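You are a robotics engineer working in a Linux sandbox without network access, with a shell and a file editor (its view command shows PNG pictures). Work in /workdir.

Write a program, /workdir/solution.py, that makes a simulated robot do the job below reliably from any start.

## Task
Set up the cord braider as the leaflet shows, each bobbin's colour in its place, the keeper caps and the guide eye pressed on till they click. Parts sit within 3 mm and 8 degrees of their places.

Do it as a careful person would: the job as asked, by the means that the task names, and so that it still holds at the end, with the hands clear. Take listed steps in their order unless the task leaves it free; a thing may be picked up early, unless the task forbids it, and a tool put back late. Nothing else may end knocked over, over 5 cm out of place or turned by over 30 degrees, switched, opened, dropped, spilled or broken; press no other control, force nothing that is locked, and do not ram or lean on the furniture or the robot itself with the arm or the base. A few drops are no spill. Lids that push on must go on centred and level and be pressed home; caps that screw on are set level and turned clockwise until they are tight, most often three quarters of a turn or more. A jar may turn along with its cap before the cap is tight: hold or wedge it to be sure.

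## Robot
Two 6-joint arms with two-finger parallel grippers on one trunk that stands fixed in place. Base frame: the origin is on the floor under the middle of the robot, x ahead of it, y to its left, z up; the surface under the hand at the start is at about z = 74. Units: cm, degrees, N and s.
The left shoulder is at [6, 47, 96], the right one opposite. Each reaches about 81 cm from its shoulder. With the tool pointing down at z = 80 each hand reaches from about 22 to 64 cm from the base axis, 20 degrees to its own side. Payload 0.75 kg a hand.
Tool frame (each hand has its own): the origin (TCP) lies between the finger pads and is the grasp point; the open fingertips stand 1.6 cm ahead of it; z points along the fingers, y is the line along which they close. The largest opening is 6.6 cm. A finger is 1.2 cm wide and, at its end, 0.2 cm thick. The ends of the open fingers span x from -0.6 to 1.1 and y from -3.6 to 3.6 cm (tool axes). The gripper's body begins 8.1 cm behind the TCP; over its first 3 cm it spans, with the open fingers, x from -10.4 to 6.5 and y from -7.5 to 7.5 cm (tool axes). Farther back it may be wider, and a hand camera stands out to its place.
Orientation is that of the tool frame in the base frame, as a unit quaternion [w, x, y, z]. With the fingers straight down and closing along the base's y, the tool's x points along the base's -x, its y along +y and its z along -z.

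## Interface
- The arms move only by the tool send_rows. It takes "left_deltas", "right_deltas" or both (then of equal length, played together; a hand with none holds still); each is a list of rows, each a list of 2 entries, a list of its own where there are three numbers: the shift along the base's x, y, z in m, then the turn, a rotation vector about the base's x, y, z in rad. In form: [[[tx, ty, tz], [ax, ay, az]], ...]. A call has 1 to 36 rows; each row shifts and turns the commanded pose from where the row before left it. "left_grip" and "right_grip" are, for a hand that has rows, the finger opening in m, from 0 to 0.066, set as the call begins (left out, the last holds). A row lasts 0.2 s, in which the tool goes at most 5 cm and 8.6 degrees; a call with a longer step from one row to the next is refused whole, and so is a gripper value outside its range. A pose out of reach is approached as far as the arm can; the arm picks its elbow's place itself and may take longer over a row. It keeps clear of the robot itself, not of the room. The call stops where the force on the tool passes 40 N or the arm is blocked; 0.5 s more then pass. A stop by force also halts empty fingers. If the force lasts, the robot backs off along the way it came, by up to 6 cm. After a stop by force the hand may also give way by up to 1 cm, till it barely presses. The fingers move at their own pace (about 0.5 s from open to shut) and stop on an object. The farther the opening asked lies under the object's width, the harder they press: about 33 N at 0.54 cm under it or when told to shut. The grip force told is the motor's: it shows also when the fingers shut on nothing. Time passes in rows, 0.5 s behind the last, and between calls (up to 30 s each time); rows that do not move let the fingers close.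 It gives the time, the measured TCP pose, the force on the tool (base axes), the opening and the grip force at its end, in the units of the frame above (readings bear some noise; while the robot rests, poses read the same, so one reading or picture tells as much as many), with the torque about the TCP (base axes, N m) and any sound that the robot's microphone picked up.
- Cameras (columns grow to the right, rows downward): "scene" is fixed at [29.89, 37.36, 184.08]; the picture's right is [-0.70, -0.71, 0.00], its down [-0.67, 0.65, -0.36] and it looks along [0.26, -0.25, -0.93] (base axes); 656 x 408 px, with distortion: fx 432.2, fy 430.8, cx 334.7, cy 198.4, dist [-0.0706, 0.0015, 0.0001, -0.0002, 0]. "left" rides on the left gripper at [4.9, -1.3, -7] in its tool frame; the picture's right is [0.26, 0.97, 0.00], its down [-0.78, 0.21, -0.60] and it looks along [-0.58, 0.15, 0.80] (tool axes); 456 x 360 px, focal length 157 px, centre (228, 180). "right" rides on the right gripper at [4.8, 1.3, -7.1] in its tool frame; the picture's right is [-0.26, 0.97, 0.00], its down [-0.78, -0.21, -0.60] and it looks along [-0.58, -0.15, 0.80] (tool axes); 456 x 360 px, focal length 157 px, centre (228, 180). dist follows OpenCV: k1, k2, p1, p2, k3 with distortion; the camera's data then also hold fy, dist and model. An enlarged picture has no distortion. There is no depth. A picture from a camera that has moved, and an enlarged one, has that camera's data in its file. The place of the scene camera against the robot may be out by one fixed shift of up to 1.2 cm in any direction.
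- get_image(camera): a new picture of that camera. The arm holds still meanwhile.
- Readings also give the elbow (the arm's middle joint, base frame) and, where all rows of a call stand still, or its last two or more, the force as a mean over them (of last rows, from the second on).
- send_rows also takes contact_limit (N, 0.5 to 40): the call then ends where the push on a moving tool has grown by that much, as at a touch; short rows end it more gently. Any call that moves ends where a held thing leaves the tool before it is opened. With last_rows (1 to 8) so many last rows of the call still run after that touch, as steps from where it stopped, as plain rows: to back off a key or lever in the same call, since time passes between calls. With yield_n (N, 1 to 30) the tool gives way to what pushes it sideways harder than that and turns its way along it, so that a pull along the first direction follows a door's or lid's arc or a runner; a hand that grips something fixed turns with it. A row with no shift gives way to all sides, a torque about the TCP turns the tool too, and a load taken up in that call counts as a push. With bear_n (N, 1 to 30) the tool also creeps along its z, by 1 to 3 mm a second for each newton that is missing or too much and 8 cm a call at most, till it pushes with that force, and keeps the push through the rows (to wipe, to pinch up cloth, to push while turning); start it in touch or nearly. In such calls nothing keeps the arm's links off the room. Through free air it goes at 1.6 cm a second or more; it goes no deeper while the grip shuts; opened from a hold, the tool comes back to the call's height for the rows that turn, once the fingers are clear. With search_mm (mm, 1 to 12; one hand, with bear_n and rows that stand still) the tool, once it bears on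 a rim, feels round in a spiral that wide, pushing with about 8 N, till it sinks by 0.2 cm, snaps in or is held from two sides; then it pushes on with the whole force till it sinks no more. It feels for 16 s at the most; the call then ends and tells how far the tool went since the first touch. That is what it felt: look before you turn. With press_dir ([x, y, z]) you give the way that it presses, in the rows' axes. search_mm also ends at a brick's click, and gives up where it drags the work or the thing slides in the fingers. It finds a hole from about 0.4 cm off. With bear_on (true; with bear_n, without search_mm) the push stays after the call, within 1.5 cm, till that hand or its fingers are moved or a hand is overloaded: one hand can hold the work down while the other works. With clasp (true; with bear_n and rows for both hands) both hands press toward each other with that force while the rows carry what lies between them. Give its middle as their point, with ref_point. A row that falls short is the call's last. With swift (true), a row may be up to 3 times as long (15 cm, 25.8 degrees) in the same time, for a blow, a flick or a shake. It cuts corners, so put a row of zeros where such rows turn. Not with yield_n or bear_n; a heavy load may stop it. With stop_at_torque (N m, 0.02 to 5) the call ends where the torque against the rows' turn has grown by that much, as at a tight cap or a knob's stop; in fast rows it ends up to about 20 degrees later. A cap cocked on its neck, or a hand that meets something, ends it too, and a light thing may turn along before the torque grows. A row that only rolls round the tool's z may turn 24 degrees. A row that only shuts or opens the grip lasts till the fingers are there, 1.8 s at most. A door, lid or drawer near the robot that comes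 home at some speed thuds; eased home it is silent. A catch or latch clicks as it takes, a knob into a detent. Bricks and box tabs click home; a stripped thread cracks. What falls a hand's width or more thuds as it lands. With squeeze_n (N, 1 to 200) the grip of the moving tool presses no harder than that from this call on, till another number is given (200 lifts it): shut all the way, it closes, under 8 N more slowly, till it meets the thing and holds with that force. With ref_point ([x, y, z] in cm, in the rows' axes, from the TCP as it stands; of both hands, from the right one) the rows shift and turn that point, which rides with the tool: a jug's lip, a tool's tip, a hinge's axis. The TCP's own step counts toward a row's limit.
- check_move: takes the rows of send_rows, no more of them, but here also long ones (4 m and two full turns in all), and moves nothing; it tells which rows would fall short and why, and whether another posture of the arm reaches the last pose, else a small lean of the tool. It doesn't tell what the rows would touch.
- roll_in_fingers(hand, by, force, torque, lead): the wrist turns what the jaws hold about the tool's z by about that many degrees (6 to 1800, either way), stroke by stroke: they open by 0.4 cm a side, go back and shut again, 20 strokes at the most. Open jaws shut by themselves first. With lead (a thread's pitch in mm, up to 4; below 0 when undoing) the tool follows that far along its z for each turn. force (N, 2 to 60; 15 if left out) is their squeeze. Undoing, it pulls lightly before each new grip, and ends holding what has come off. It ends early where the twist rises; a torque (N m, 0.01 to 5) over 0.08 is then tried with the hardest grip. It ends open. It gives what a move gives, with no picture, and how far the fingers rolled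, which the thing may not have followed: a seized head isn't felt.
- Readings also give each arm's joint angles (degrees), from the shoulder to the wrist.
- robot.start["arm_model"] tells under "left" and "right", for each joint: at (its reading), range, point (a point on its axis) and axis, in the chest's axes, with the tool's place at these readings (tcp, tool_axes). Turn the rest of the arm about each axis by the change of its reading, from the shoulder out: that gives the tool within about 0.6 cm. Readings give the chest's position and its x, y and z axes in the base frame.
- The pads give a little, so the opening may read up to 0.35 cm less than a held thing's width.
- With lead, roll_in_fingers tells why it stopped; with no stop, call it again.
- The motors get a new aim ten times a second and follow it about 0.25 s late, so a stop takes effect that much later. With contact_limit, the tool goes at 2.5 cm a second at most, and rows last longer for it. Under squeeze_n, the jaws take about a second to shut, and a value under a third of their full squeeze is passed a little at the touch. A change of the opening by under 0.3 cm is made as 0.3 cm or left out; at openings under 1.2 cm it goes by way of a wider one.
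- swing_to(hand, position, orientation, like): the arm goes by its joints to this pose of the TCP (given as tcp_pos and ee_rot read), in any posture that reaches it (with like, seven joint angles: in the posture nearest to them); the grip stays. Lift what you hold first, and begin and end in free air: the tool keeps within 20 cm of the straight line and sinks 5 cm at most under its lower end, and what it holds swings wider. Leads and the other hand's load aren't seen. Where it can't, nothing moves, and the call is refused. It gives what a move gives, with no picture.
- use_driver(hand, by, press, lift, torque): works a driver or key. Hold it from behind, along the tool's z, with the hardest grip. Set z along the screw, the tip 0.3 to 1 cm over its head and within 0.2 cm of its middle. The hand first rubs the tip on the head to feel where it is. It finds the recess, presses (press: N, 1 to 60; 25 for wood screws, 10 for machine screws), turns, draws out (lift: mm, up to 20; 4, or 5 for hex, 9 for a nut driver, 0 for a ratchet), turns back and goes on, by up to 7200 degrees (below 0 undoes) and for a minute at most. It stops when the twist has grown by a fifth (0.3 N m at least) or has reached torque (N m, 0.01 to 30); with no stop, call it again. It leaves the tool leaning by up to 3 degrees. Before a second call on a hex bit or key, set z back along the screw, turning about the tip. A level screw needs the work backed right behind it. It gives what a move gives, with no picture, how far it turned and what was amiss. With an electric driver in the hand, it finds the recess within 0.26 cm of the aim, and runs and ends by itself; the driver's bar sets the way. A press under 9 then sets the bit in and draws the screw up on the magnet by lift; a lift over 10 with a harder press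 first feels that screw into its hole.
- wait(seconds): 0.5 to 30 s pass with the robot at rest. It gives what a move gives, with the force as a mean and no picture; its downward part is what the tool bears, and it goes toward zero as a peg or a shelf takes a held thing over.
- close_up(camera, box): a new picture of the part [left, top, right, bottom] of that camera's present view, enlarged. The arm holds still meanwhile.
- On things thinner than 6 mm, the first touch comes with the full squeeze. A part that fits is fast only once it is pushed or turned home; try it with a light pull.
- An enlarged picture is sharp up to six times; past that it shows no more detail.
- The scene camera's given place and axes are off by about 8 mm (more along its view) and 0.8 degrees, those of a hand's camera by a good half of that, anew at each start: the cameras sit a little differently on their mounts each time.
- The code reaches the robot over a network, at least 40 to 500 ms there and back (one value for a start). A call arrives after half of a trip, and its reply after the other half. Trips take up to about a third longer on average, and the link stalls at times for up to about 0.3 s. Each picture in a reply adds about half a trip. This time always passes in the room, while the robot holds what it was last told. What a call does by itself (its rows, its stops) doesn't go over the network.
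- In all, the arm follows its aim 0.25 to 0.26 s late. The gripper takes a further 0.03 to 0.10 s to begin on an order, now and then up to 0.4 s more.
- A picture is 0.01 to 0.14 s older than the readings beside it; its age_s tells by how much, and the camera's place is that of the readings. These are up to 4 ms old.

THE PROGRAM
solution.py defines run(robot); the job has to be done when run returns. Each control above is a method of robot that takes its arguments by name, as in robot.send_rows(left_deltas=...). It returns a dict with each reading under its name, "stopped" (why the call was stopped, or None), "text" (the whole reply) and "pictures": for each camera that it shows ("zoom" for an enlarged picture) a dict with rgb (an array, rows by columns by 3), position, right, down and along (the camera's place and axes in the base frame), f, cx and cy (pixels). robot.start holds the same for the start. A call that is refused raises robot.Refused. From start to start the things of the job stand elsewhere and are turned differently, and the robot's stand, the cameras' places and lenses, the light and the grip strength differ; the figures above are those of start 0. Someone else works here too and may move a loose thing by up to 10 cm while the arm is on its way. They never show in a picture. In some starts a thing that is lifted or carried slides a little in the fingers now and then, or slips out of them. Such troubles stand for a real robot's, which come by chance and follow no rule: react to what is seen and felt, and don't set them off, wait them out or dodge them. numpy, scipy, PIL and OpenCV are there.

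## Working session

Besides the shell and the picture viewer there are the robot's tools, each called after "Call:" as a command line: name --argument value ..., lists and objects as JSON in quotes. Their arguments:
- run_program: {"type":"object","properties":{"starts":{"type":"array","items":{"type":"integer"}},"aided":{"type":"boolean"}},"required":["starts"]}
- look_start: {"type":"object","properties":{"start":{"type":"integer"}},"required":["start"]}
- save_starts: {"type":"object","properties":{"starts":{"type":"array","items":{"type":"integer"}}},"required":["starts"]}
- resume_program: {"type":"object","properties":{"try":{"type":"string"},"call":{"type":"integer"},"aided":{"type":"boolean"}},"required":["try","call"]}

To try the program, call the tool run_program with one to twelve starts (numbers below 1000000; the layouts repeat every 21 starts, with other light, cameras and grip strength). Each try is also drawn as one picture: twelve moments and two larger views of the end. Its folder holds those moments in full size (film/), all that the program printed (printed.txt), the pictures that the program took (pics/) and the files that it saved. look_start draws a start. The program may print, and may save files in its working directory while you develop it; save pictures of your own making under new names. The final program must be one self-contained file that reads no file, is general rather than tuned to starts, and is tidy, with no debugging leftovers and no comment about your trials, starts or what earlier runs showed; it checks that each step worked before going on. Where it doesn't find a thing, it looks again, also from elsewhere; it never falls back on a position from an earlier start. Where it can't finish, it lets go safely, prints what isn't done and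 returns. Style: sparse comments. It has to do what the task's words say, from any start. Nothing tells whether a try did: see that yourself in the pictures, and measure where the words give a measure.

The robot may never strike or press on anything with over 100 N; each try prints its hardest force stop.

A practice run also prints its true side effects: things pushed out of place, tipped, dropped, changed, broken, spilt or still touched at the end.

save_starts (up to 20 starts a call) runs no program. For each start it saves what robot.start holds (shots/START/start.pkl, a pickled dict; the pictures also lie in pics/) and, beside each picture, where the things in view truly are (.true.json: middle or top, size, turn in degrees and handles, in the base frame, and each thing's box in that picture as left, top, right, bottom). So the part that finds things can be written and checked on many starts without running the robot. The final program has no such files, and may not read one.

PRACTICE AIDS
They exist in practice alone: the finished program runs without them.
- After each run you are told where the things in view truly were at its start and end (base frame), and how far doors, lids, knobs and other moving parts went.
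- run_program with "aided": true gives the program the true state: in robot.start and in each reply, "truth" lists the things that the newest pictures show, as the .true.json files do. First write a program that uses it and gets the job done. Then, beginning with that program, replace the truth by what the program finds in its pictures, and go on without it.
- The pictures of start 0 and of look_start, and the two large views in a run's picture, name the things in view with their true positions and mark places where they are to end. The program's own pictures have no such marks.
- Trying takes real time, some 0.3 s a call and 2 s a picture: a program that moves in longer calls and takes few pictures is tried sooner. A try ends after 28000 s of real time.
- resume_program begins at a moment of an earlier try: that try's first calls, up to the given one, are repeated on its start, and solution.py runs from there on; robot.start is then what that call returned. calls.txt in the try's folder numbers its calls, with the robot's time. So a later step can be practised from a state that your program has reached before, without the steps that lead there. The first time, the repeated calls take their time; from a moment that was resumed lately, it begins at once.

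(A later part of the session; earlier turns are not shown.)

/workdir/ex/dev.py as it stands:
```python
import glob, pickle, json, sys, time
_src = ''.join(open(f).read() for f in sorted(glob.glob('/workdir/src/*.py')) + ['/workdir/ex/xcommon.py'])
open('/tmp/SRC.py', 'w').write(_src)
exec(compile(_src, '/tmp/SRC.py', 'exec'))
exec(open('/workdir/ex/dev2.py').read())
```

```bash
cd /workdir && cat src/i_cell.py src/j_skill.py
```

```text
# ---------------------------------------------------------------- moving about and looking

class Workcell:
    """The arms, the cameras and what they have found.

    The world's frame is the one in which the fixed camera sees the deck level and at its known height.
    """

    def __init__(self, robot):
        self.link = Link(robot)
        self.arms = [Arm(self.link, "left"), Arm(self.link, "right")]
        self.lens = View(robot.start["pictures"]["scene"])
        self.base, self.things = None, []

    def other(self, arm):
        return self.arms[arm is self.arms[0]]

    def stand(self):
        return Thing(STAND, pose(np.mean([arm.x[SHOULDER] for arm in self.arms], 0)))

    def around(self, arm):
        """What the arm has to keep clear of."""
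        other = self.other(arm)
        T, bend = other.tool(), elbow(*other.chain())
        forearm = pose(bend, swing(EZ, T[:3, 3] - HAND * T[:3, 2] - bend))
        load = [Thing(other.held.shape, T @ other.hold)] if other.held else []
        return self.things + [self.stand(), Thing(HAND_SHAPE, T), Thing(FOREARM, forearm)] + load

    def travel(self, arm, goal, settle=True):
        """Takes the arm to these joint angles by a free way."""
        if not np.isfinite(goal).all():
            raise Trouble("a pose is out of the %s arm's reach" % arm.name)
        path = [arm.aim]
        for corner in free_way(arm, goal, self.around(arm)):
            path += arm.ramp(corner, start=path[-1]) + [corner]
        (arm.settle if settle else arm.send)(path[1:])

    def park(self, *arms):
        for arm in arms:
            T = pose((25, 62 * arm.side, 105), hand_axes(0.6 * arm.side, 0))
            if norm(offset(T, arm.tool())[:3]) > 4:
                self.travel(arm, arm.joints(T), settle=False)

    def vantages(self, arm, target, distances, floor=TABLE):
        """Joint angles at which the hand's camera has the target just beyond the fingertips, at one of the distances."""
        azimuth, lean, far = np.reshape(np.meshgrid(np.arange(0, 360, 10), np.arange(-10, 60, 6), distances), (3, -1))
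        R, M = hand_axes(azimuth * DEG, lean * DEG), arm.mount()
        T = pose(target - (R @ unit(M[:3, 2] - 0.25 * M[:3, 1])) * far[:, None] - R @ M[:3, 3], R)
        q = arm.joints(T[arm.reaches(T) & (T[:, 2, 3] > floor)])
        q = q[posture_cost(q) < 2.5]
        return q[room(arm, q, OPEN, self.around(arm)) > 2.5] if len(q) else q

    def find_base(self):
        guess = base_guess(self.link.view("scene", self.lens))
        view = self.link.view("scene", self.lens, apply(guess, [(x, y, 0) for x in (-9, 9) for y in (-18, 11)]), 1.5)
        sigma = spread([1.5, 1.5, 1.2, 1, 1, 5])
        fit = refine(BASE, locate(BASE, guess, view, sigma, 20).T, [view], sigma, 4, prior=guess)
        if fit.share < 0.5:
            raise Trouble("the base does not show")
        eye = self.lens.T[:3, 3]
        level = pose(eye, swing(fit.T[:3, 2], EZ)) @ pose(-eye)
        level[2, 3] += DECK - (level @ fit.T)[2, 3]
        self.lens.T = level @ self.lens.T
        self.base = Thing(BASE, level @ fit.T)
        self.things = [self.base]

    def survey(self, places=()):
        """Looks for the missing things with the fixed camera, and returns its picture."""
        view = self.link.mosaic("scene", self.lens, level_grid(18, 80, -66, 62, TABLE, 3).reshape(-1, 3))
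        if not any(t.shape is LEAFLET for t in self.things):
            self.things += find_leaflet(view, self.base.T)
        find_missing(view, self.things, places)
        shown(view, self.things)  #D
        return view

    def look_at(self, arms, points, distances, floor, slope):
        """Brings a hand to where its camera sees the most of the points, best along that downward slope."""
        middle, options = points.mean(0), []
        near = placed(t for t in self.things if t.distance(middle) < 20)
        for arm in arms:
            q = self.vantages(arm, middle, distances, floor)
            for one in q[::len(q) // 50 + 1]:
                lens = arm.lens(one)
                ray = middle - lens.T[:3, 3]
                worth = lens.shows(points, near).mean() - norm(ray) / 100 - 0.3 * abs(unit(ray)[2] + slope)
                options.append((worth, arm, one))
        _, arm, q = max(options, key=lambda option: option[0], default=[None] * 3)
        if arm:
            self.travel(arm, q)
        return arm

    def inspect(self, points, places=()):
        """Looks for the missing things round the points with a hand's camera."""
        arm = self.look_at(self.arms, points, (22, 27, 33, 42), 91, 1.0)
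        if not arm:
            return None
        view = self.link.mosaic(arm.name, arm.lens(), np.vstack([points + d for d in box_corners([-4] * 3, [4] * 3)]))
        find_missing(view, self.things, places)
        shown(view, self.things)  #D
        self.park(arm)
        return view

    def confirm(self, thing):
        """Takes a second look, from a hand, at a part that seems not to stand upright."""
        self.things.remove(thing)
        count = len(self.things)
        self.inspect(thing.spots())
        if not any(t.kind is thing.kind for t in self.things[count:]):
            self.things.append(thing)

    def search(self, view, places):
        """Looks from the hands wherever the view does not show bare table, till nothing is missing."""
        cells = level_grid(21, 77, -65, 61, TABLE + 0.6, 1.5).reshape(-1, 3)
        cells = cells[np.min([norm(cells - arm.shoulder) for arm in self.arms], 0) < 79]
        for leaflet in (t for t in self.things if t.shape is LEAFLET):
            cells = cells[leaflet.distance(cells + 1.5 * EZ * np.arange(20)[:, None, None]).min(0) > 1]
        tints = view.tints(view.project(cells[None]))[0]
        hidden = ~view.shows(cells, placed(self.things))
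        paints = np.bitwise_or.reduce([0] + [paint for kind in missing(self.things) for paint in kind.paints])
        weights = np.where(hidden, 1.0, 3 * (tints & paints > 0) + 0.05)
        for _ in range(7):
            weights *= np.min([t.distance(cells) for t in self.things], 0) > 0.6
            if not missing(self.things) or not weights.any():
                return
            middle = cells[np.argmax([weights @ (norm(cells - cell) < 7) * (w > 0) for cell, w in zip(cells, weights)])]
            near = (norm(cells - middle) < 12) & (weights > 0)
            view = self.inspect(cells[near & (weights >= weights[near].mean() / 2)], places)
            weights[near] *= 0.5 * ~view.shows(cells[near], placed(self.things)) if view else 0

    def moved(self):
        """The things that the fixed camera no longer sees where they were."""
        view, gone = self.link.view("scene", self.lens), []
        for thing in (t for t in self.things if t.kind):
            _, bare, visible = likeness(view, thing, self.things)
            if bare * visible > 0.5:
                zoom = self.link.view("scene", self.lens, thing.box(), 2)
                fit = locate(thing.shape, thing.T, zoom, spread([0.6, 0.6, 0.2, 1, 1, 3]), int(zoom.scale(thing.T)))
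                note("  moved?", thing.kind.name, thing.T[:3, 3], bare, visible, fit.share)  #D
                gone += [thing] * (fit.share < 0.55)
        return gone

    def sight_fingers(self, arm):
        """Corrects the camera's place on the hand from a picture of the fingers."""
        T, shape = arm.tool(), copy.copy(fingers(arm.gap))
        view = arm.view(apply(T, [(x, y, z) for x, z in ((0, 1.6), (1, -1)) for y in (-3.6, 3.6)]), 0.5)
        view.blockers, shape.hulls = [], []
        guesses = [pose(d * view.T[:3, 2]) @ T for d in np.arange(-7, 8) * 0.15]
        fit = locate(shape, guesses, view, spread([0.4] * 3 + [0.3] * 3, T), 35)
        note(" fingers %.2f" % fit.share)  #D
        if fit.share > 0.7:
            H = np.zeros((6, 21))
            H[:, MOUNT] = arm.sensitivity(fit.T[:3, 3])[:, MOUNT]
            arm.learn(H, fit, T)
        return fit.share > 0.7

    def sight_base(self, arm, view=None):
        """Corrects the arm's calibration from a picture of the base."""
        B, H = self.base.T, arm.sensitivity(self.base.T[:3, 3])
        doubt = H @ arm.P @ H.T
        error = np.sqrt(np.diag(doubt)[:3].max())
        view = view or arm.view(apply(B, [(x, y, 0) for x in (-9, 9) for y in (-17, 11)]), 1 + error)
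        reach = int(np.clip(3 * error * view.scale(B), 9, 70))
        fit = locate(BASE, B, view, 2 * doubt + 100 * FIT_FLOOR, reach, occluders(view, self.base, self.things))
        note(" base %.2f %d" % (fit.share, fit.count), offset(fit.T, B) / SCALE)  #D
        good = fit.share > 0.55 and fit.count > 60
        if good:
            arm.learn(arm.sensitivity(fit.T[:3, 3]), fit, B)
        return good

    def calibrate(self, arm):
        used, seen, fingers_seen = [], 0, False
        for distances in ((34, 38), (26, 30, 34), (22, 26, 30), (22, 26, 30), (30, 38), (30, 38)):
            q = self.vantages(arm, self.base.T[:3, 3], distances, 92 if seen else 96)
            if len(q) and not (seen >= 3 and fingers_seen):
                novelty = np.min([norm((q - u) * [2, 2, 2, 1, 1, 0.5]) for u in used], 0) if used else 0
                used.append(q[np.argmax(novelty - 0.3 * posture_cost(q))])
                self.travel(arm, used[-1])
                fingers_seen = fingers_seen or self.sight_fingers(arm)
                seen += self.sight_base(arm)
        if not seen:
            raise Trouble("the %s hand's camera does not find the base" % arm.name)
        arm.calibrated = True
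        self.park(arm)

    def sight(self, arm, thing, T, doubt):
        """Where the hand's camera finds the thing, within doubt of the pose T; None if it does not."""
        view = arm.view(apply(T, thing.shape.bounds()), doubt + 0.5)
        ahead = unit((T[:3, 3] - view.T[:3, 3]) * [1, 1, 0])
        guesses = [pose(d * ahead) @ T for d in np.arange(-int(doubt), int(doubt) + 1)]
        tilt = 3 if not thing.upright() else 0.05 if thing.kind is ARCH else 1
        shift = pose(T[:3, 3] - thing.T[:3, 3])
        others = [(shape, shift @ P) for shape, P in occluders(view, thing, self.things)]
        sigma = spread([doubt, doubt, 0.4, tilt, tilt, 5])
        fit = locate(thing.shape, guesses, view, sigma, int(max(doubt * view.scale(T), 10)), others)
        own = likeness(view, part(thing.kind, fit.T), [t for t in self.things if t is not thing])[0]
        note(" sight #%d %.2f %d own %.2f" % (len(DEBUG), fit.share, fit.count, own), offset(fit.T, T) / SCALE)  #D
        DEBUG.append((view, [(thing.shape, fit.T)]))  #D
        return fit.T if fit.share > 0.5 and own > 0.4 else None

    def sight_held(self, arm):
        """Finds how the part sits in the fingers. The arch's bar hides its legs, so their tilt is left as it is."""
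        shape, T = arm.held.shape, arm.tool()
        view = arm.view(apply(T @ arm.hold, shape.bounds()), 0.8)
        view.blockers.pop()
        tilt = 0.05 if arm.held.kind is ARCH else 2
        sigma = spread([0.3, 0.1, 0.3, tilt, 5, tilt], T @ pose(PAD), T @ arm.hold)
        fit = locate(shape, T @ arm.hold, view, sigma, 16)
        if fit.share < 0.6:
            guesses = [T @ turn(a * DEG * EY) @ arm.hold for a in range(-30, 31, 6)]
            fit = max(fit, locate(shape, guesses, view, 4 * sigma, 45, tries=6), key=lambda f: f.share)
        note(" held #%d %.2f %d" % (len(DEBUG), fit.share, fit.count), offset(inv(T) @ fit.T, arm.hold) / SCALE, "gap", arm.gap)  #D
        DEBUG.append((view, [(shape, fit.T)]))  #D
        if fit.share > 0.5:
            arm.hold = inv(T) @ fit.T
        return fit.share > 0.5

    def sight_legs(self, arm, observer):
        """Finds the legs of the held arch with the other hand's camera."""
        self.sight_base(observer)
        arch = Thing(ARCH.shape, arm.tool() @ arm.hold)
        view = observer.view(arch.box(), 1)
        others = occluders(view, arch, self.things) + [(fingers(arm.gap), arm.tool())]
        bar = arch.T @ pose(EYE_SEAT)
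        guesses = [bar @ turn(a * DEG * EX) @ inv(pose(EYE_SEAT)) for a in range(-4, 5, 2)]
        sigma = spread([0.15, 0.15, 0.15, 2, 0.7, 0.7], bar, arch.T)
        fit = max((refine(arch.shape, T, [view], sigma, 6, others, arch.T) for T in guesses), key=lambda f: f.share)
        note(" legs #%d %.2f %d" % (len(DEBUG), fit.share, fit.count), offset(fit.T, arch.T) / SCALE)  #D
        DEBUG.append((view, [(arch.shape, fit.T)]))  #D
        if fit.share > 0.5:
            arm.hold = inv(arm.tool()) @ fit.T


# ---------------------------------------------------------------- taking, fitting and pressing

STIFFNESS = np.array([160, 190, 600, 15, 75, 10]) * 100.0
SECOND_TRIES = 0.15 * np.array([(0, 0, 0), (0, 0, 0), (0, 0, 0), (1, 0, 0), (-1, 0, 0), (0, 1, 0), (0, -1, 0)])


def aligned(place, hold, near):
    """The tool pose, near the given one, that puts a part held like this at the place."""
    if not place.kind.turned:
        return max(place.T @ place.kind.turns @ inv(hold), key=lambda T: np.trace(T[:3, :3].T @ near[:3, :3]))
    R = swing(near[:3, :3] @ hold[:3, 2], place.T[:3, 2]) @ near[:3, :3]
    return pose(place.T[:3, 3] - R @ hold[:3, 3], R)


def misfit(T, place):
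    """How far a part at T is beside and above the place, and by how many degrees it is turned from it."""
    turned = angle(T[:3, 2], place.T[:3, 2])
    if not place.kind.turned:
        turned = min(norm(rotvec(inv(T) @ P)) for P in place.T @ place.kind.turns)
    return norm((T - place.T)[:2, 3]), (T - place.T)[2, 3], turned / DEG


def started(thing, place):
    """Whether the part already sits on or in its place, though maybe not home."""
    beside, above, turned = misfit(thing.T, place)
    return thing.kind is place.kind and beside < 0.5 and turned < 7 and above < place.sunk - 0.2


class Handler(Workcell):
    """Moves one part at a time."""

    def __init__(self, robot):
        super().__init__(robot)
        self.attempt, self.failures = None, []

    def costs(self, arm, T, place, things):
        """The handling costs of the tool poses, raised near those at which something went wrong before."""
        cost = handling_costs(arm, T, place, [t for t in things if t is not place] + [self.stand()])
        for P in (P for who, P in self.failures if who is arm):
            cost += 6 * (norm((T - P)[:, :3, 3]) < 3) * ((T[:, :3, :3] * P[:3, :3]).sum((1, 2)) > 2.85)
        return cost

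    def take(self, arm, thing, grasp, width):
        """Closes the fingers on the part; grasp is the tool's pose in the part's frame."""
        self.park(self.other(arm))
        arm.grip(thing.kind.opening)
        seen = thing.T
        self.attempt = arm, seen @ grasp
        self.travel(arm, within_reach(arm, raised(seen @ grasp, 6)))
        for doubt, height, within in ((2.2, 2.5, 0.5), (0.6, 0.8, 0.3), (0.4, 0, 0.14)):
            if height > 2 and (gone := self.moved()):
                self.things, self.attempt = [t for t in self.things if t not in gone], None
                raise Trouble("the %s has been moved" % gone[0].kind.name)
            seen = self.sight(arm, thing, seen, doubt)
            if seen is None:
                self.things.remove(thing)
                raise Trouble("the %s is not where it was" % thing.kind.name)
            arm.go(raised(seen @ grasp, height), within)
        note(" at grasp", offset(arm.tool(), seen @ grasp) / SCALE)  #D
        hold = inv(arm.tool()) @ seen
        hold[1, 3] = inv(grasp)[1, 3]
        self.things.remove(thing)
        arm.grip(0)
        note(" gap", arm.gap, width)  #D
        if not -0.55 < arm.gap - width < 0.3:
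            arm.grip(thing.kind.opening)
            raise Trouble("the fingers did not close on the %s" % thing.kind.name)
        arm.held, arm.hold = thing, hold

    def lift(self, arm):
        arm.creep(raised(arm.tool(), arm.held.sunk + 2.5))
        if not self.sight_held(arm) and not self.sight_held(arm):
            raise Trouble("the %s does not show in the fingers" % arm.held.kind.name)

    def line_up(self, arm, place, goal, observer):
        """Hovers over the place till the pictures agree, and returns the tool pose at which the part is home."""
        for _ in range(3):
            if place.sunk:
                self.sight_base(arm)
            aim = copy.copy(place)
            if place.kind is EYE and place.sunk:
                arch = next(t for t in self.things if t.kind is ARCH)
                seen = self.sight(arm, arch, arch.T, 0.5)
                if seen is None:
                    raise Trouble("the arch does not show")
                aim.T = seen @ pose(EYE_SEAT)
            self.sight_held(arm)
            if observer:
                self.sight_legs(arm, observer)
            goal = aligned(aim, arm.hold, goal)
            miss = offset(raised(goal, place.sunk + 2), arm.tool())
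            arm.settle(arm.line(raised(goal, place.sunk + 2)))
            if norm(miss[:2]) < 0.5 and norm(miss[3:]) < 2 * DEG:
                break
        return goal

    def enter(self, arm, goal, depth):
        """Eases the part down; whether it has gone in, or has stopped on the rim."""
        for height in (1.4, 0.9, 0.5, 0.3, 0.3):
            arm.creep(raised(goal, depth + height))
            state("creep", arm, goal)  #D
            if height < 0.6 and norm(offset(arm.tool(), goal)[:2]) < 0.12:
                break
        for _ in range(3):
            arm.creep(raised(goal, max(depth - 1.0, -0.3)), 0.5)
            state("enter", arm, goal)  #D
            if not depth or offset(arm.tool(), goal)[2] < max(depth - 0.6, 0.62 * depth):
                return True
            if arm.force[2] > 6:
                break
        return False

    def press(self, arm, goal, snaps):
        """Pushes straight down, harder and harder, till the part clicks or, if it has no catch, is home."""
        clicks, start, J, trim = self.link.clicks, arm.aim.copy(), jacobian(arm.q), 0
        for force in np.arange(3, 64, 3):
            trim = trim + 0.5 * np.linalg.solve(J, offset(goal, arm.tool()) * [1, 1, 0, 1, 1, 1])
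            arm.send([start - force * J[2] / STIFFNESS + trim] * 3)
            state("press %d" % force, arm, goal)  #D
            home = self.link.clicks > clicks if snaps else offset(arm.tool(), goal)[2] < 0.15
            if home or arm.force[2] > (33 if snaps else 14):
                break
        arm.send(arm.ramp(start, 1.0))

    def bring(self, arm, place):
        """Carries the held part to the place and starts it in; returns the tool pose at which it is home."""
        T = place.T @ place.kind.turns @ inv(arm.hold)
        cost = self.costs(arm, T, place, self.things)
        if not np.isfinite(cost.min()):
            raise Trouble("the %s cannot be brought to its place as it is held" % place.kind.name)
        goal = T[cost.argmin()]
        self.attempt = arm, goal
        self.travel(arm, arm.joints(raised(goal, place.sunk + 2.3)))
        observer = None
        if place.kind is ARCH:
            legs = apply(arm.tool() @ arm.hold, [(x, 0, z) for x in (-9, 9) for z in range(-1, 11)])
            observer = self.look_at([self.other(arm)], legs, (20, 24, 28, 33, 38, 45), TABLE, 0.4)
        for shift in SECOND_TRIES:
            goal = pose(shift) @ self.line_up(arm, place, goal, observer)
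            if self.enter(arm, goal, place.sunk):
                return goal
            arm.settle(arm.line(raised(goal, place.sunk + 2)))
        raise Trouble("the %s does not go in" % place.kind.name)

    def leave(self, arm, place, goal):
        """Pushes the part home and lets go; whether it then sits as it should."""
        thing, snaps, clicks = arm.held, place.snaps(), self.link.clicks
        arm.follow(raised(goal, -0.5))
        state("home", arm, goal)  #D
        if snaps and self.link.clicks == clicks or offset(arm.tool(), goal)[2] > 0.3 and place.sunk:
            self.press(arm, goal, snaps)
        arm.follow(raised(goal, 0.2))
        state("relaxed", arm, goal)  #D
        thing.T, thing.sunk, arm.held = place.T, place.sunk, None
        self.things.append(thing)
        arm.grip(thing.kind.opening)
        arm.settle(arm.line(raised(arm.tool(), min(place.sunk + 2.5, 4))))
        if place.sunk:
            self.sight_base(arm)
        seen = self.sight(arm, thing, place.T, 0.6)
        if snaps and self.link.clicks > clicks:
            return True
        if seen is None:
            self.things.remove(thing)
            raise Trouble("the %s is not where it was put" % thing.kind.name)
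        beside, above, turned = misfit(seen, place)
        if place.sunk and beside < 0.4 and above < 0.3 and turned < 6:
            return not snaps
        thing.T = seen
        return not place.sunk
```

```bash
cd /workdir && cat src/k_job.py ex/xcommon.py
```

```text
# ---------------------------------------------------------------- the job

FAIR, PATIENCE, MOST_MOVES = 30, 6, 70


def leaflet_steps(B):
    """The places of the parts on the base at B, step by step."""
    return [[part(CARRIER, B @ pose((*hole, -1.6)), 1.6) for hole in HOLES],
            [part(BOBBINS[colour], B @ pose((*hole, 1.6)), 6.3) for hole, colour in zip(HOLES, ("blue", "red", "red", "gold"))],
            [part(CAP, B @ pose((*hole, 6.8)), 1.1) for hole in HOLES],
            [part(ARCH, B @ pose((0, 0, 0.1), rot(-np.pi / 2 * EZ)), 3.0)],
            [part(EYE, B @ pose((0, 0, 0.1)) @ pose(EYE_SEAT), 0.8)],
            [part(CRANK, B @ pose((0, -16.4, -0.65), rot(np.pi * EZ)), 2.2)]]


class Job(Handler):
    def __init__(self, robot):
        super().__init__(robot)
        self.steps, self.fitted = [], {}

    def open_steps(self):
        return list(filter(None, ([goal for goal in step if goal not in self.fitted] for step in self.steps)))

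    def parts_for(self, goals):
        return [t for t in self.things if t not in self.fitted.values() and any(t.kind is g.kind for g in goals)]

    def table(self, place, things):
        """The cost of handling the part at this place, by arm, turn and grasp."""
        kind = place.kind
        T = (place.T @ kind.turns[:, None] @ kind.grasps).reshape(-1, 4, 4)
        return np.reshape([self.costs(arm, T, place, things) for arm in self.arms], (2, len(kind.turns), -1)) + kind.cost

    def spare_places(self, thing):
        """Where the part can wait for a new grasp."""
        kind, things = thing.kind, [t for t in self.things if t is not thing]
        places = [goal for goal in self.steps[0] if kind is CARRIER and goal not in self.fitted]
        if kind is CRANK and len(self.open_steps()) == 1:
            places += [part(CRANK, g.T @ turn(k * np.pi / 2 * EZ), g.sunk) for g in self.steps[-1] for k in (1, 2, 3)]
        rests = kind.rests[:1] if kind.turned and kind is not CARRIER else []
        if kind.turned and not thing.upright():
            rests += [turn(a * DEG * EZ) @ T for T in kind.rests if abs(T[2, 2]) < 0.3 for a in range(0, 360, 60)]
        X = level_grid(26, 46, -30, 31, TABLE, 1.5).reshape(-1, 3)
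        clear = np.min([t.distance(X + 0.8 * EZ) for t in things], 0)
        far = np.max([norm((X - arm.shoulder)[:, :2]) for arm in self.arms], 0)
        cost = np.maximum(far, 57) - 3 * np.minimum(clear, 8) + np.where(clear < 3.5, np.inf, 0)
        for _ in range(3 if len(rests) < 2 else 2):
            if np.isfinite(cost.min()):
                spot = X[cost.argmin()]
                places += [part(kind, pose(spot - apply(T, kind.spots).mean(0) * [1, 1, 0]) @ T) for T in rests]
                cost[norm(X - spot) < 7] = np.inf
        return places

    def route(self, thing, goal=None, without=None):
        """The cost and the moves that bring the part to the goal, or else out of the way."""
        things = [t for t in self.things if t is not thing and t is not without]

        def table(place):
            taken = any(t.loose and t not in self.fitted.values() and t.distance(place.spots()).min() < 0 for t in things)
            return self.table(place, things) + (np.inf if taken else 0 if place.upright() else 3)

        places = [thing] + [goal] * bool(goal)
        tables = [self.table(thing, things)] + [table(place) for place in places[1:]]
        if not goal or best_move(*tables)[0] > 12 + tables[0].min() + tables[1].min():
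            places += [place for place in self.spare_places(thing) if place is not goal]
            tables += [table(place) for place in places[len(tables):]]
        ends = [1] if goal else [i for i, p in enumerate(places) if not p.sunk and norm((p.T - thing.T)[:2, 3]) > 5]
        cost, moves = best_route(tables, ends) if ends else (np.inf, [])
        return cost, thing, [(self.arms[arm], k, grasp, places[place]) for arm, k, grasp, place in moves]

    def rescue(self, steps):
        """A route out of the way for a part that would be walled in by the time its turn comes."""
        for i, goals in enumerate(steps):
            then = [t for t in self.things if t not in self.parts_for(sum(steps[:i], []))] + sum(steps[:i + 1], [])
            for thing in self.parts_for(goals):
                if not thing.sunk and self.base.distance(thing.T[:3, 3]) < 16 and (later := self.table(thing, then).min()) > 16:
                    if self.table(thing, self.things).min() < later - 6 and (route := self.route(thing))[0] < 10 + later:
                        return route
        return None

    def next_route(self, goals):
        """The route for the part that would be hardest to fit later, or for one that stands in its way."""
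        parts = self.parts_for(goals)
        if not parts:
            raise Trouble("the %s is not to be found" % goals[0].kind.name)
        rest = [t for t in self.things if t not in parts]

        def direct(extra):
            here, there = ([self.table(p, rest + extra) for p in places] for places in (parts, goals))
            return np.array([[0 if started(t, g) else min(best_move(a, b)[0], 60) if t.kind is g.kind else 1000
                              for t, a in zip(parts, here)] for g, b in zip(goals, there)])

        now, later = direct([]), direct(goals)
        pairs = sorted(zip(*linear_sum_assignment(now)), key=lambda pair: -later[pair] - now[pair])
        pairs = [pair for pair in dict.fromkeys(pairs + list(np.ndindex(now.shape))) if now[pair] < 1000]
        routes = []
        for i, j in pairs:
            routes.append(self.route(parts[j], goals[i]))
            if routes[-1][0] < FAIR:
                return routes[-1]
        best = min(routes, key=lambda route: route[0])
        for (i, j), blocker in itertools.product(pairs[:len(goals)], self.parts_for(sum(self.open_steps(), []))):
            if blocker is not parts[j] and min(blocker.distance(p.T[:3, 3]) for p in (parts[j], goals[i])) < 14:
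                if self.route(parts[j], goals[i], blocker)[0] < min(best[0] - 12, 2 * FAIR):
                    if (aside := self.route(blocker))[0] < best[0]:
                        return aside
        if not np.isfinite(best[0]):
            raise Trouble("no hand can bring the %s to its place" % goals[0].kind.name)
        return best

    def move(self, thing, moves):
        for arm, k, grasp, place in moves:
            kind = thing.kind
            note(arm.name, kind.name, thing.T[:3, 3], "->", place.T[:3, 3], "lean %.0f" % (angle((thing.T @ kind.turns[k] @ kind.grasps[grasp])[:3, 2], -EZ) / DEG), "t", self.link.time)  #D
            self.take(arm, thing, kind.turns[k] @ kind.grasps[grasp], kind.width[grasp])
            if started(thing, place):
                goal = aligned(place, arm.hold, arm.tool())
            else:
                self.lift(arm)
                goal = self.bring(arm, place)
            if not self.leave(arm, place, goal):
                raise Trouble("the %s is not home" % kind.name)
        if any(place in step for step in self.steps):
            self.fitted[place] = thing

    def back_off(self, arm):
        """Raises the hand out of whatever it is in or near."""
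        height = 2.5 + (arm.held.kind.size / 2 if arm.held else 1.5)
        if room(arm, arm.q[None], arm.gap, self.things, bool(arm.held))[0] < 2:
            arm.settle(arm.ramp(within_reach(arm, raised(arm.tool(), min(height, 8))), 1.5))

    def set_down(self, arm):
        """Leaves the held part at a spare place, or else where it came from."""
        origin = copy.copy(arm.held)
        for place in sorted(self.spare_places(origin) + [origin], key=lambda place: not place.upright()):
            if arm.held and all(not t.loose or t.distance(place.spots()).min() > 0 for t in self.things):
                try:
                    self.leave(arm, place, self.bring(arm, place))
                except Trouble as trouble:
                    self.regain(trouble)

    def regain(self, trouble):
        note("TROUBLE", trouble, "t", self.link.time)  #D
        self.failures += [self.attempt] * (self.attempt is not None)
        self.attempt = None
        for arm in self.arms:
            if isinstance(trouble, Lost) and arm.held:
                arm.held, opening = None, arm.held.kind.opening
                arm.grip(opening)
            self.back_off(arm)

    def clear_hands(self):
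        for arm in self.arms:
            if arm.held:
                self.set_down(arm)
            if arm.held:
                raise Trouble("there is nowhere to leave the %s" % arm.held.kind.name)
        self.park(*self.arms)

    def take_stock(self):
        """Brings what is known of the things up to date."""
        self.clear_hands()
        if self.base is None:
            self.find_base()
            self.steps = leaflet_steps(self.base.T)
        gone = [t for t in self.moved() if t not in self.fitted.values()]
        self.things = [t for t in self.things if t not in gone]
        known, places = list(self.things), sum(self.open_steps()[:1], [])
        view = self.survey(places) if missing(self.things) else None
        for arm in self.arms:
            if not arm.calibrated:
                self.calibrate(arm)
        for thing in [t for t in self.things if t.loose and t not in known and not t.upright()]:
            self.confirm(thing)
        if missing(self.things):
            self.search(view, places)

    def check(self):
        """Forgets the fitted parts whose colours the fixed camera does not see in their places."""
        self.park(*self.arms)
        view = self.link.view("scene", self.lens, np.vstack([t.box() for t in self.fitted.values()]), 1)
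        for goal, thing in list(self.fitted.items()):
            own, _, visible = likeness(view, thing, self.things)
            note("check", thing.kind.name, "%.2f %.2f" % (own, visible))  #D
            if visible > 0.4 and own < 0.3:
                self.things.remove(self.fitted.pop(goal))
        if self.open_steps():
            raise Trouble("the %s is no longer in its place" % self.open_steps()[0][0].kind.name)

    def assemble(self):
        for _ in range(MOST_MOVES):
            checkpoint(self)  #D
            if not (steps := self.open_steps()):
                return self.check()
            cost, thing, moves = self.rescue(steps) or self.next_route(steps[0])
            note("cost %.1f" % cost)  #D
            self.move(thing, moves)
        raise Trouble("the moves do not bring the job on")

    def finish(self):
        """Does the job, starting afresh after each trouble; returns the last trouble if it cannot be done."""
        trouble, stuck_at = None, []
        while stuck_at.count(len(self.fitted)) < PATIENCE:
            try:
                if trouble:
                    self.regain(trouble)
                self.take_stock()
                return self.assemble()
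            except Trouble as latest:
                trouble = latest
                stuck_at.append(len(self.fitted))
        return trouble


def run(robot):
    job = Job(robot)
    trouble = job.finish()
    if trouble:
        left = [goal.kind.name for step in job.open_steps() for goal in step] or ["everything"]
        print("Stopped: %s. Not done: %s." % (trouble, ", ".join(left)))
    else:
        print("The braider is set up.")


# ---------------------------------------------------------------- development hooks
import pickle, os, traceback
np.set_printoptions(suppress=True, precision=2, linewidth=200)
DEBUG, RAW, LOGS, SHOWN, COUNT = [], [], [], [], [0]
Link.time = 0
def note(*a): print(*a, file=open("notes.txt", "a"))
def state(tag, arm, goal):
    d = offset(arm.tool(), goal)
    note("  ", tag, d[:3], "rot %.1f" % (norm(d[3:]) / DEG), "aim", offset(arm.tool(arm.aim), arm.tool())[:3], "F", arm.force, "gap", arm.gap)
def heard(reply):
    COUNT[0] += 1; Link.time = reply.get("time_s", Link.time)
    extra = [l for l in reply["text"].split("\n") if not l.startswith(("left_", "right_", "chest", "time")) and "allow a turn" not in l and "picture" not in l.lower() and "has an f" not in l and l.strip() != "taken" and l.strip()]
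    if extra: note("  TEXT", str(extra)[:300], 'F', reply.get('left_contact_force'), reply.get('right_contact_force'), 'call', COUNT[0])
    if len(DEBUG) > len(RAW): dump()
def overlay(view, items):
    im = np.clip(view.rgb[..., ::-1], 0, 255).astype(np.uint8).copy()
    for k, (shape, T) in enumerate(items):
        for u in view.outline(shape, T)[1]: im[int(round(u[1])), int(round(u[0]))] = [(0, 255, 0), (255, 0, 255), (255, 255, 0)][k % 3]
    return im
def shown(view, things):
    n = len(SHOWN); SHOWN.append(0)
    cv2.imwrite('look%d.jpg' % n, overlay(view, placed(things)), [1, 85]); cv2.imwrite('rawlook%d.jpg' % n, view.rgb[..., ::-1].astype(np.uint8), [1, 97])
    pickle.dump((view.f, view.T, things[0].T), open('rawlook%d.pkl' % n, 'wb'))
    note("LOOK", n, "missing", [k.name for k in missing(things)], "tipped", [(t.kind.name, t.T[:3, 3], round(t.T[2, 2], 2)) for t in things if t.loose and not t.upright()], "t", Link.time)
def dump():
    for i in range(len(RAW), len(DEBUG)):
        view, items = DEBUG[i]; DEBUG[i] = None
        RAW.append((cv2.imencode('.jpg', np.clip(view.rgb[..., ::-1], 0, 255).astype(np.uint8), [1, 96])[1], view.f, view.centre, view.T, [T for _, T in items]))
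        im = overlay(view, items); cv2.putText(im, str(i), (3, 14), 0, 0.5, (0, 255, 255), 1); cv2.imwrite('dbg%03d.jpg' % i, im, [1, 93])
def _named():
    kinds = {k: v for k, v in globals().items() if isinstance(v, Kind)} | {'B' + k: v for k, v in BOBBINS.items()}
    return kinds | {'S' + k: v.shape for k, v in kinds.items()} | {k: v for k, v in globals().items() if isinstance(v, Shape) or (isinstance(v, type) and v.__module__ == __name__)}
def checkpoint(job):
    names = {id(v): k for k, v in _named().items()}; names[id(job.link.robot)] = 'robot'
    class P(pickle.Pickler):
        def persistent_id(self, o): return names.get(id(o))
    for l in [a.first_view for a in job.arms] + [job.lens]: l.rgb = l.tone = None
    with open('ck%d.pkl' % COUNT[0], 'wb') as f: P(f).dump(job)
    note('CK', COUNT[0])
def load(path, robot=None):
    names = _named() | {'robot': robot}
    class U(pickle.Unpickler):
        def persistent_load(self, k): return names[k]
    return U(open(path, 'rb')).load()
_run = run
def run(robot):
    try:
        if os.path.exists('/workdir/ex/resume.txt'):
            tr, n = open('/workdir/ex/resume.txt').read().split(); COUNT[0] = int(n)
            job = load('/workdir/runs/%s/ck%s.pkl' % (tr, n), robot); stock, first = job.take_stock, [1]
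            for a in job.arms: a.calibrated = True
            def once():
                del job.take_stock
            job.take_stock = once
            print(job.finish())
        else: _run(robot)
    except Exception: note(traceback.format_exc()); raise
    finally:
        dump(); pickle.dump(RAW, open('raw.pkl', 'wb'))
        print(''.join(l for l in open('notes.txt') if l.startswith('TROUBLE'))[:600])
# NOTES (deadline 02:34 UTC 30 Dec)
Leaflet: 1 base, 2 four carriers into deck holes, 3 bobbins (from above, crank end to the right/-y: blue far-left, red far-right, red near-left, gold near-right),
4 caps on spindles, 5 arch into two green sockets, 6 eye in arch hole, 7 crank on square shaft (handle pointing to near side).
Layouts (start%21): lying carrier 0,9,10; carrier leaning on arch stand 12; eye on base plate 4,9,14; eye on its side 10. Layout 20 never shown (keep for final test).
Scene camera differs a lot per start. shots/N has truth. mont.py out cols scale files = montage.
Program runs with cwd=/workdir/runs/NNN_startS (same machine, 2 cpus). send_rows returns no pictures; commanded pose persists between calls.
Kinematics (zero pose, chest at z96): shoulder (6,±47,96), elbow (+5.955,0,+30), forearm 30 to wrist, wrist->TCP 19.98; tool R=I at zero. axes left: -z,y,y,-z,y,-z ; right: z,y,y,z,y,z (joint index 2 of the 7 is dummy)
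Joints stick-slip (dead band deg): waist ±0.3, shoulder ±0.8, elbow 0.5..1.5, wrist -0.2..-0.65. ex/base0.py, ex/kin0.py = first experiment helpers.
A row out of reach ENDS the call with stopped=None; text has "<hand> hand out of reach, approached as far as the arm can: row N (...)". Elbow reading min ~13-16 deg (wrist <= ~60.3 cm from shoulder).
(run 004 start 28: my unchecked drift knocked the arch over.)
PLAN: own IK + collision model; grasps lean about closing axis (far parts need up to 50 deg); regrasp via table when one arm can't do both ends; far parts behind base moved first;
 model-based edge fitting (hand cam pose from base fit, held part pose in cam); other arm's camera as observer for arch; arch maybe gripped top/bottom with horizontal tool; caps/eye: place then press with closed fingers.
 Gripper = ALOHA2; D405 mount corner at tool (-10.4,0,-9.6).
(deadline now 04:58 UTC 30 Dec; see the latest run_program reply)
Code lives in src/*.py (concatenated in name order -> solution.py); ex/dev.py = offline helpers (exec it; draw, grid, tune). 
Base model (origin deck top centre, x far, y left): rings at ±4.4 (r 2.97/3.32), holes (±4.4,±4.4), deck ±8.2 x ±11 x1.8 thick, sockets y=±9 (2.2 sq, top 3.13), shaft y=-16.4 (1.0 sq, top 1.55)
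```

```bash
cd /workdir && cat ex/t13.py ex/t14.py ex/t11.py; cat ex/sim.py; ls runs | tr '\n' ' '
```

```text
exec(open('/workdir/ex/t11.py').read().split("if __name__")[0])
for run in ('017_start15','020_start42','020_start60','020_start52','020_start54','020_start70'):
    job=ck(run); zs=[pic(f) for f in sorted(glob.glob('/workdir/runs/%s/pics/*_zoom.png'%run))[:24]]; zs=[d for d in zs if d['rgb'].shape[1]==456]
    for arm,d in zip(job.arms,(zs[0],zs[4])):
        out=[]
        for clip,tries in ((0,3),(0,8),(25,3),(35,3),(35,8)):
            v=View(d,arm.given_mount); sh=copy.copy(fingers(6.6)); sh.hulls=[]; T=np.eye(4)
            v.tone=np.maximum(v.tone,np.percentile(v.tone,clip))
            fit=locate(sh,[pose(x*v.T[:3,2]) for x in np.arange(-7,8)*.15],v,spread([.4]*3+[.3]*3),35,tries=tries)
            out.append('%.2f%s'%(fit.share,fit.T[:3,3]))
        print(run[-2:],*out)
__name__='x'
exec(open('/workdir/ex/t9.py').read())
job=setup(3); print(job.link.start['arm_model']['left']['range'], job.base.T[:3,3])
cap=min([t for t in job.things if t.kind is CAP],key=lambda t:norm(t.T[:2,3]-[62,2])); arm=job.arms[0]; rng=np.random.default_rng(0)
N=60000
for maxlift,maxcant,z0,gap in ((68.5,14,.5,3.2),(70,14,.5,3.2),(70,14,.7,3.2),(70,0,.7,3.2),(70,60,1.0,0),(70,14,1.5,0)):
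    az=rng.uniform(-90,-10,N)*DEG; lean=rng.uniform(25,65,N)*DEG; roll=rng.uniform(-np.pi,np.pi,N)
    R=hand_axes(az,lean)@euler_zy(roll,0*roll); ok=np.abs(R[:,2,1])<=np.sin((maxcant+.5)*DEG); R=R[ok]
    tips=np.array([(x,y,1.6) for x in (.8,-.12) for y in (-.95*(gap>0),.95*(gap>0))]); low=((tips-PAD)@R[:,2].T).min(0)
    T=pose(cap.T[:3,3]+np.outer(z0-low,EZ),R)@pose(-PAD); q=arm.joints(T); ok=(q[:,1]<maxlift*DEG)&(q[:,2]>26*DEG); T,q=T[ok][:3000],q[ok][:3000]
    P=hand_points(gap); c=np.array([job.base.distance(apply(t,P)).min() for t in T]); i=c.argmax()
    print(maxlift,maxcant,z0,gap,'clear %.2f lean %.0f az %.0f cant %.0f'%(c[i],angle(T[i,:3,2],-EZ)/DEG,heading(T[i,:3,2])/DEG,np.arcsin(T[i,2,1])/DEG),(q[i]/DEG).round(),P[job.base.distance(apply(T[i],P)).argmin()])
exec(open('/workdir/ex/dev.py').read())
def ck(run,i=0):
    fs=sorted(glob.glob('/workdir/runs/%s/ck*.pkl'%run),key=lambda f:int(f.split('ck')[-1][:-4])); return load(fs[i])
def pic(f):
    d=json.load(open(f[:-4]+'.json')); d['rgb']=cv2.imread(f)[...,::-1]; return d
if __name__=='__main__':
  ims=[]
  for run in ('020_start42','020_start60','020_start52'):
    job=ck(run)
    zs=[f for f in sorted(glob.glob('/workdir/runs/%s/pics/*_zoom.png'%run)) if pic(f)['rgb'].shape[1]==456]
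    arm=job.arms[0]; d=pic(zs[0]); print(run,arm.x[MOUNT]/SCALE,job.arms[1].x[MOUNT]/SCALE)
    v=View(d,arm.mount()); sh=copy.copy(fingers(6.6)); sh.hulls=[]
    ims.append(draw(v,[(sh,np.eye(4))],1.5))
  job=ck('020_start42',-4); arm=job.arms[0]
  v,Ts=rawview('020_start42',41); T=v.T@inv(arm.mount()); T=raised(T,2.35-3.6); print('lean',angle(T[:3,2],-EZ)/DEG,T[:3,3],heading(T[:3,2])/DEG)
  P=apply(T,hand_points(.5)); print('lowest',P[P[:,2].argmin()],hand_points(.5)[P[:,2].argmin()]); d=job.base.distance(P); print(d.min(),hand_points(.5)[d.argmin()], arm.joints(T)/DEG)
  grid(ims,2,'m.png')
# offline check of the planning: python ex/sim.py starts...
exec(open('/workdir/ex/dev.py').read())
bases=pickle.load(open('/workdir/ex/bases.pkl','rb')); bases[5]=(49,13,0); bases[15]=(49.5,8.7,0)
LINE=[]
def note(*a):
    if a[0] in ('left','right'): LINE.append('%s:%s%s'%(a[0][0].upper(),a[1].split()[-1][:4],'' if a[4][2]>76.5 else '>tbl'))
    elif str(a[0]).startswith('cost'): LINE.append('|'+a[0][5:-2])
    elif a[0]=='TROUBLE': LINE.append('\n  TROUBLE %s\n'%a[1])
def checkpoint(job): pass
_take=Handler.take; _leave=Handler.leave
def info(job,arm,T,place):
    q=arm.joints(T[None]); c=job.costs(arm,T[None],place,job.things)[0]
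    if c>6 or place.kind in (CAP,EYE) and place.sunk and angle(T[:3,2],-EZ)>35*DEG: LINE.append('[%.0f: at %.0f,%.0f lean %.0f elbow %.0f clear %.1f]'%(c,*place.T[:2,3],angle(T[:3,2],-EZ)/DEG,q[0,2]/DEG,room(arm,q,place.kind.opening,job.things+[place,job.stand()])[0]))
def take(self,arm,thing,grasp,width): info(self,arm,thing.T@grasp,thing); _take(self,arm,thing,grasp,width)
def leave(self,arm,place,goal): info(self,arm,goal,place); return _leave(self,arm,place,goal)
Handler.take=take; Handler.leave=leave
def state(*a): pass
def send(self,path,gap=None):
    self.q=np.array(path[-1]); self.aim=self.q.copy()
    if not np.isfinite(path).all(): print('NAN')
    if gap is not None: self.gap=gap or WIDTH[0]-.1
Arm.send=send; WIDTH=[0]
def creep(self,T,learn=0): self.send(self.line(T))
Arm.creep=creep
class Sim(Job):
    def take(self,arm,thing,grasp,width): WIDTH[0]=width; super().take(arm,thing,grasp,width)
    def sight(self,arm,thing,T,doubt): return T
    def sight_base(self,*a): return True
    def sight_held(self,*a): return True
    def moved(self): return []
    def check(self): pass
    def press(self,*a): self.link.clicks+=1
    def take_stock(self): self.clear_hands()
    def sight_legs(self,*a): pass
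    def look_at(self,*a):
        r=super().look_at(*a)
        if r is None: LINE.append('NO-OBSERVER')
        return r
PATIENCE=3
class Rb: pass
for s in map(int,sys.argv[1:]):
    t0=time.time(); LINE.clear(); r=Rb(); r.start=pickle.load(open(f'/workdir/shots/{s}/start.pkl','rb')); job=Sim(r)
    B=pose((*bases[s][:2],DECK)); job.base=Thing(BASE,B); truth={}
    for f in glob.glob(f'/workdir/shots/{s}/pics/*.true.json'):
        for t in json.load(open(f))['things']: truth[t['name'],*t['centre']]=t
    job.things=[job.base,Thing(LEAFLET,pose((B[0,3]+21,B[1,3]-4.5,TABLE),rot(EY*25*DEG)))]+from_truth(truth.values())
    if not any(t.kind is CARRIER_HOLDER for t in job.things): job.things.append(part(CARRIER_HOLDER,pose((B[0,3]-9,B[1,3]+26,TABLE),rot(EZ*np.pi/2))))
    job.steps=leaflet_steps(B); miss=[k.name for k in missing(job.things)]
    res=job.finish()
    if res: LINE.append(str([(t.kind.name,t.T[:2,3].round()) for t in job.things if t.kind and t not in job.fitted.values()]))
    print(s,B[:2,3],miss or '','%.0fs'%(time.time()-t0),res or 'OK',' '.join(LINE),flush=True)
002_start0 003_start7 004_start28 004_start7 005_start3 005_start7 006_start28 006_start3 007_start16 008_start3 009_start12 010_start12 011_start15 012_start15 013_start15 014_start15 015_start15 016_start21 016_start25 016_start30 016_start31 016_start33 016_start35 016_start39 016_start49 016_start53 016_start69 017_start15 018_start15 019_start15 020_start42 020_start46 020_start52 020_start54 020_start60 020_start70 
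```

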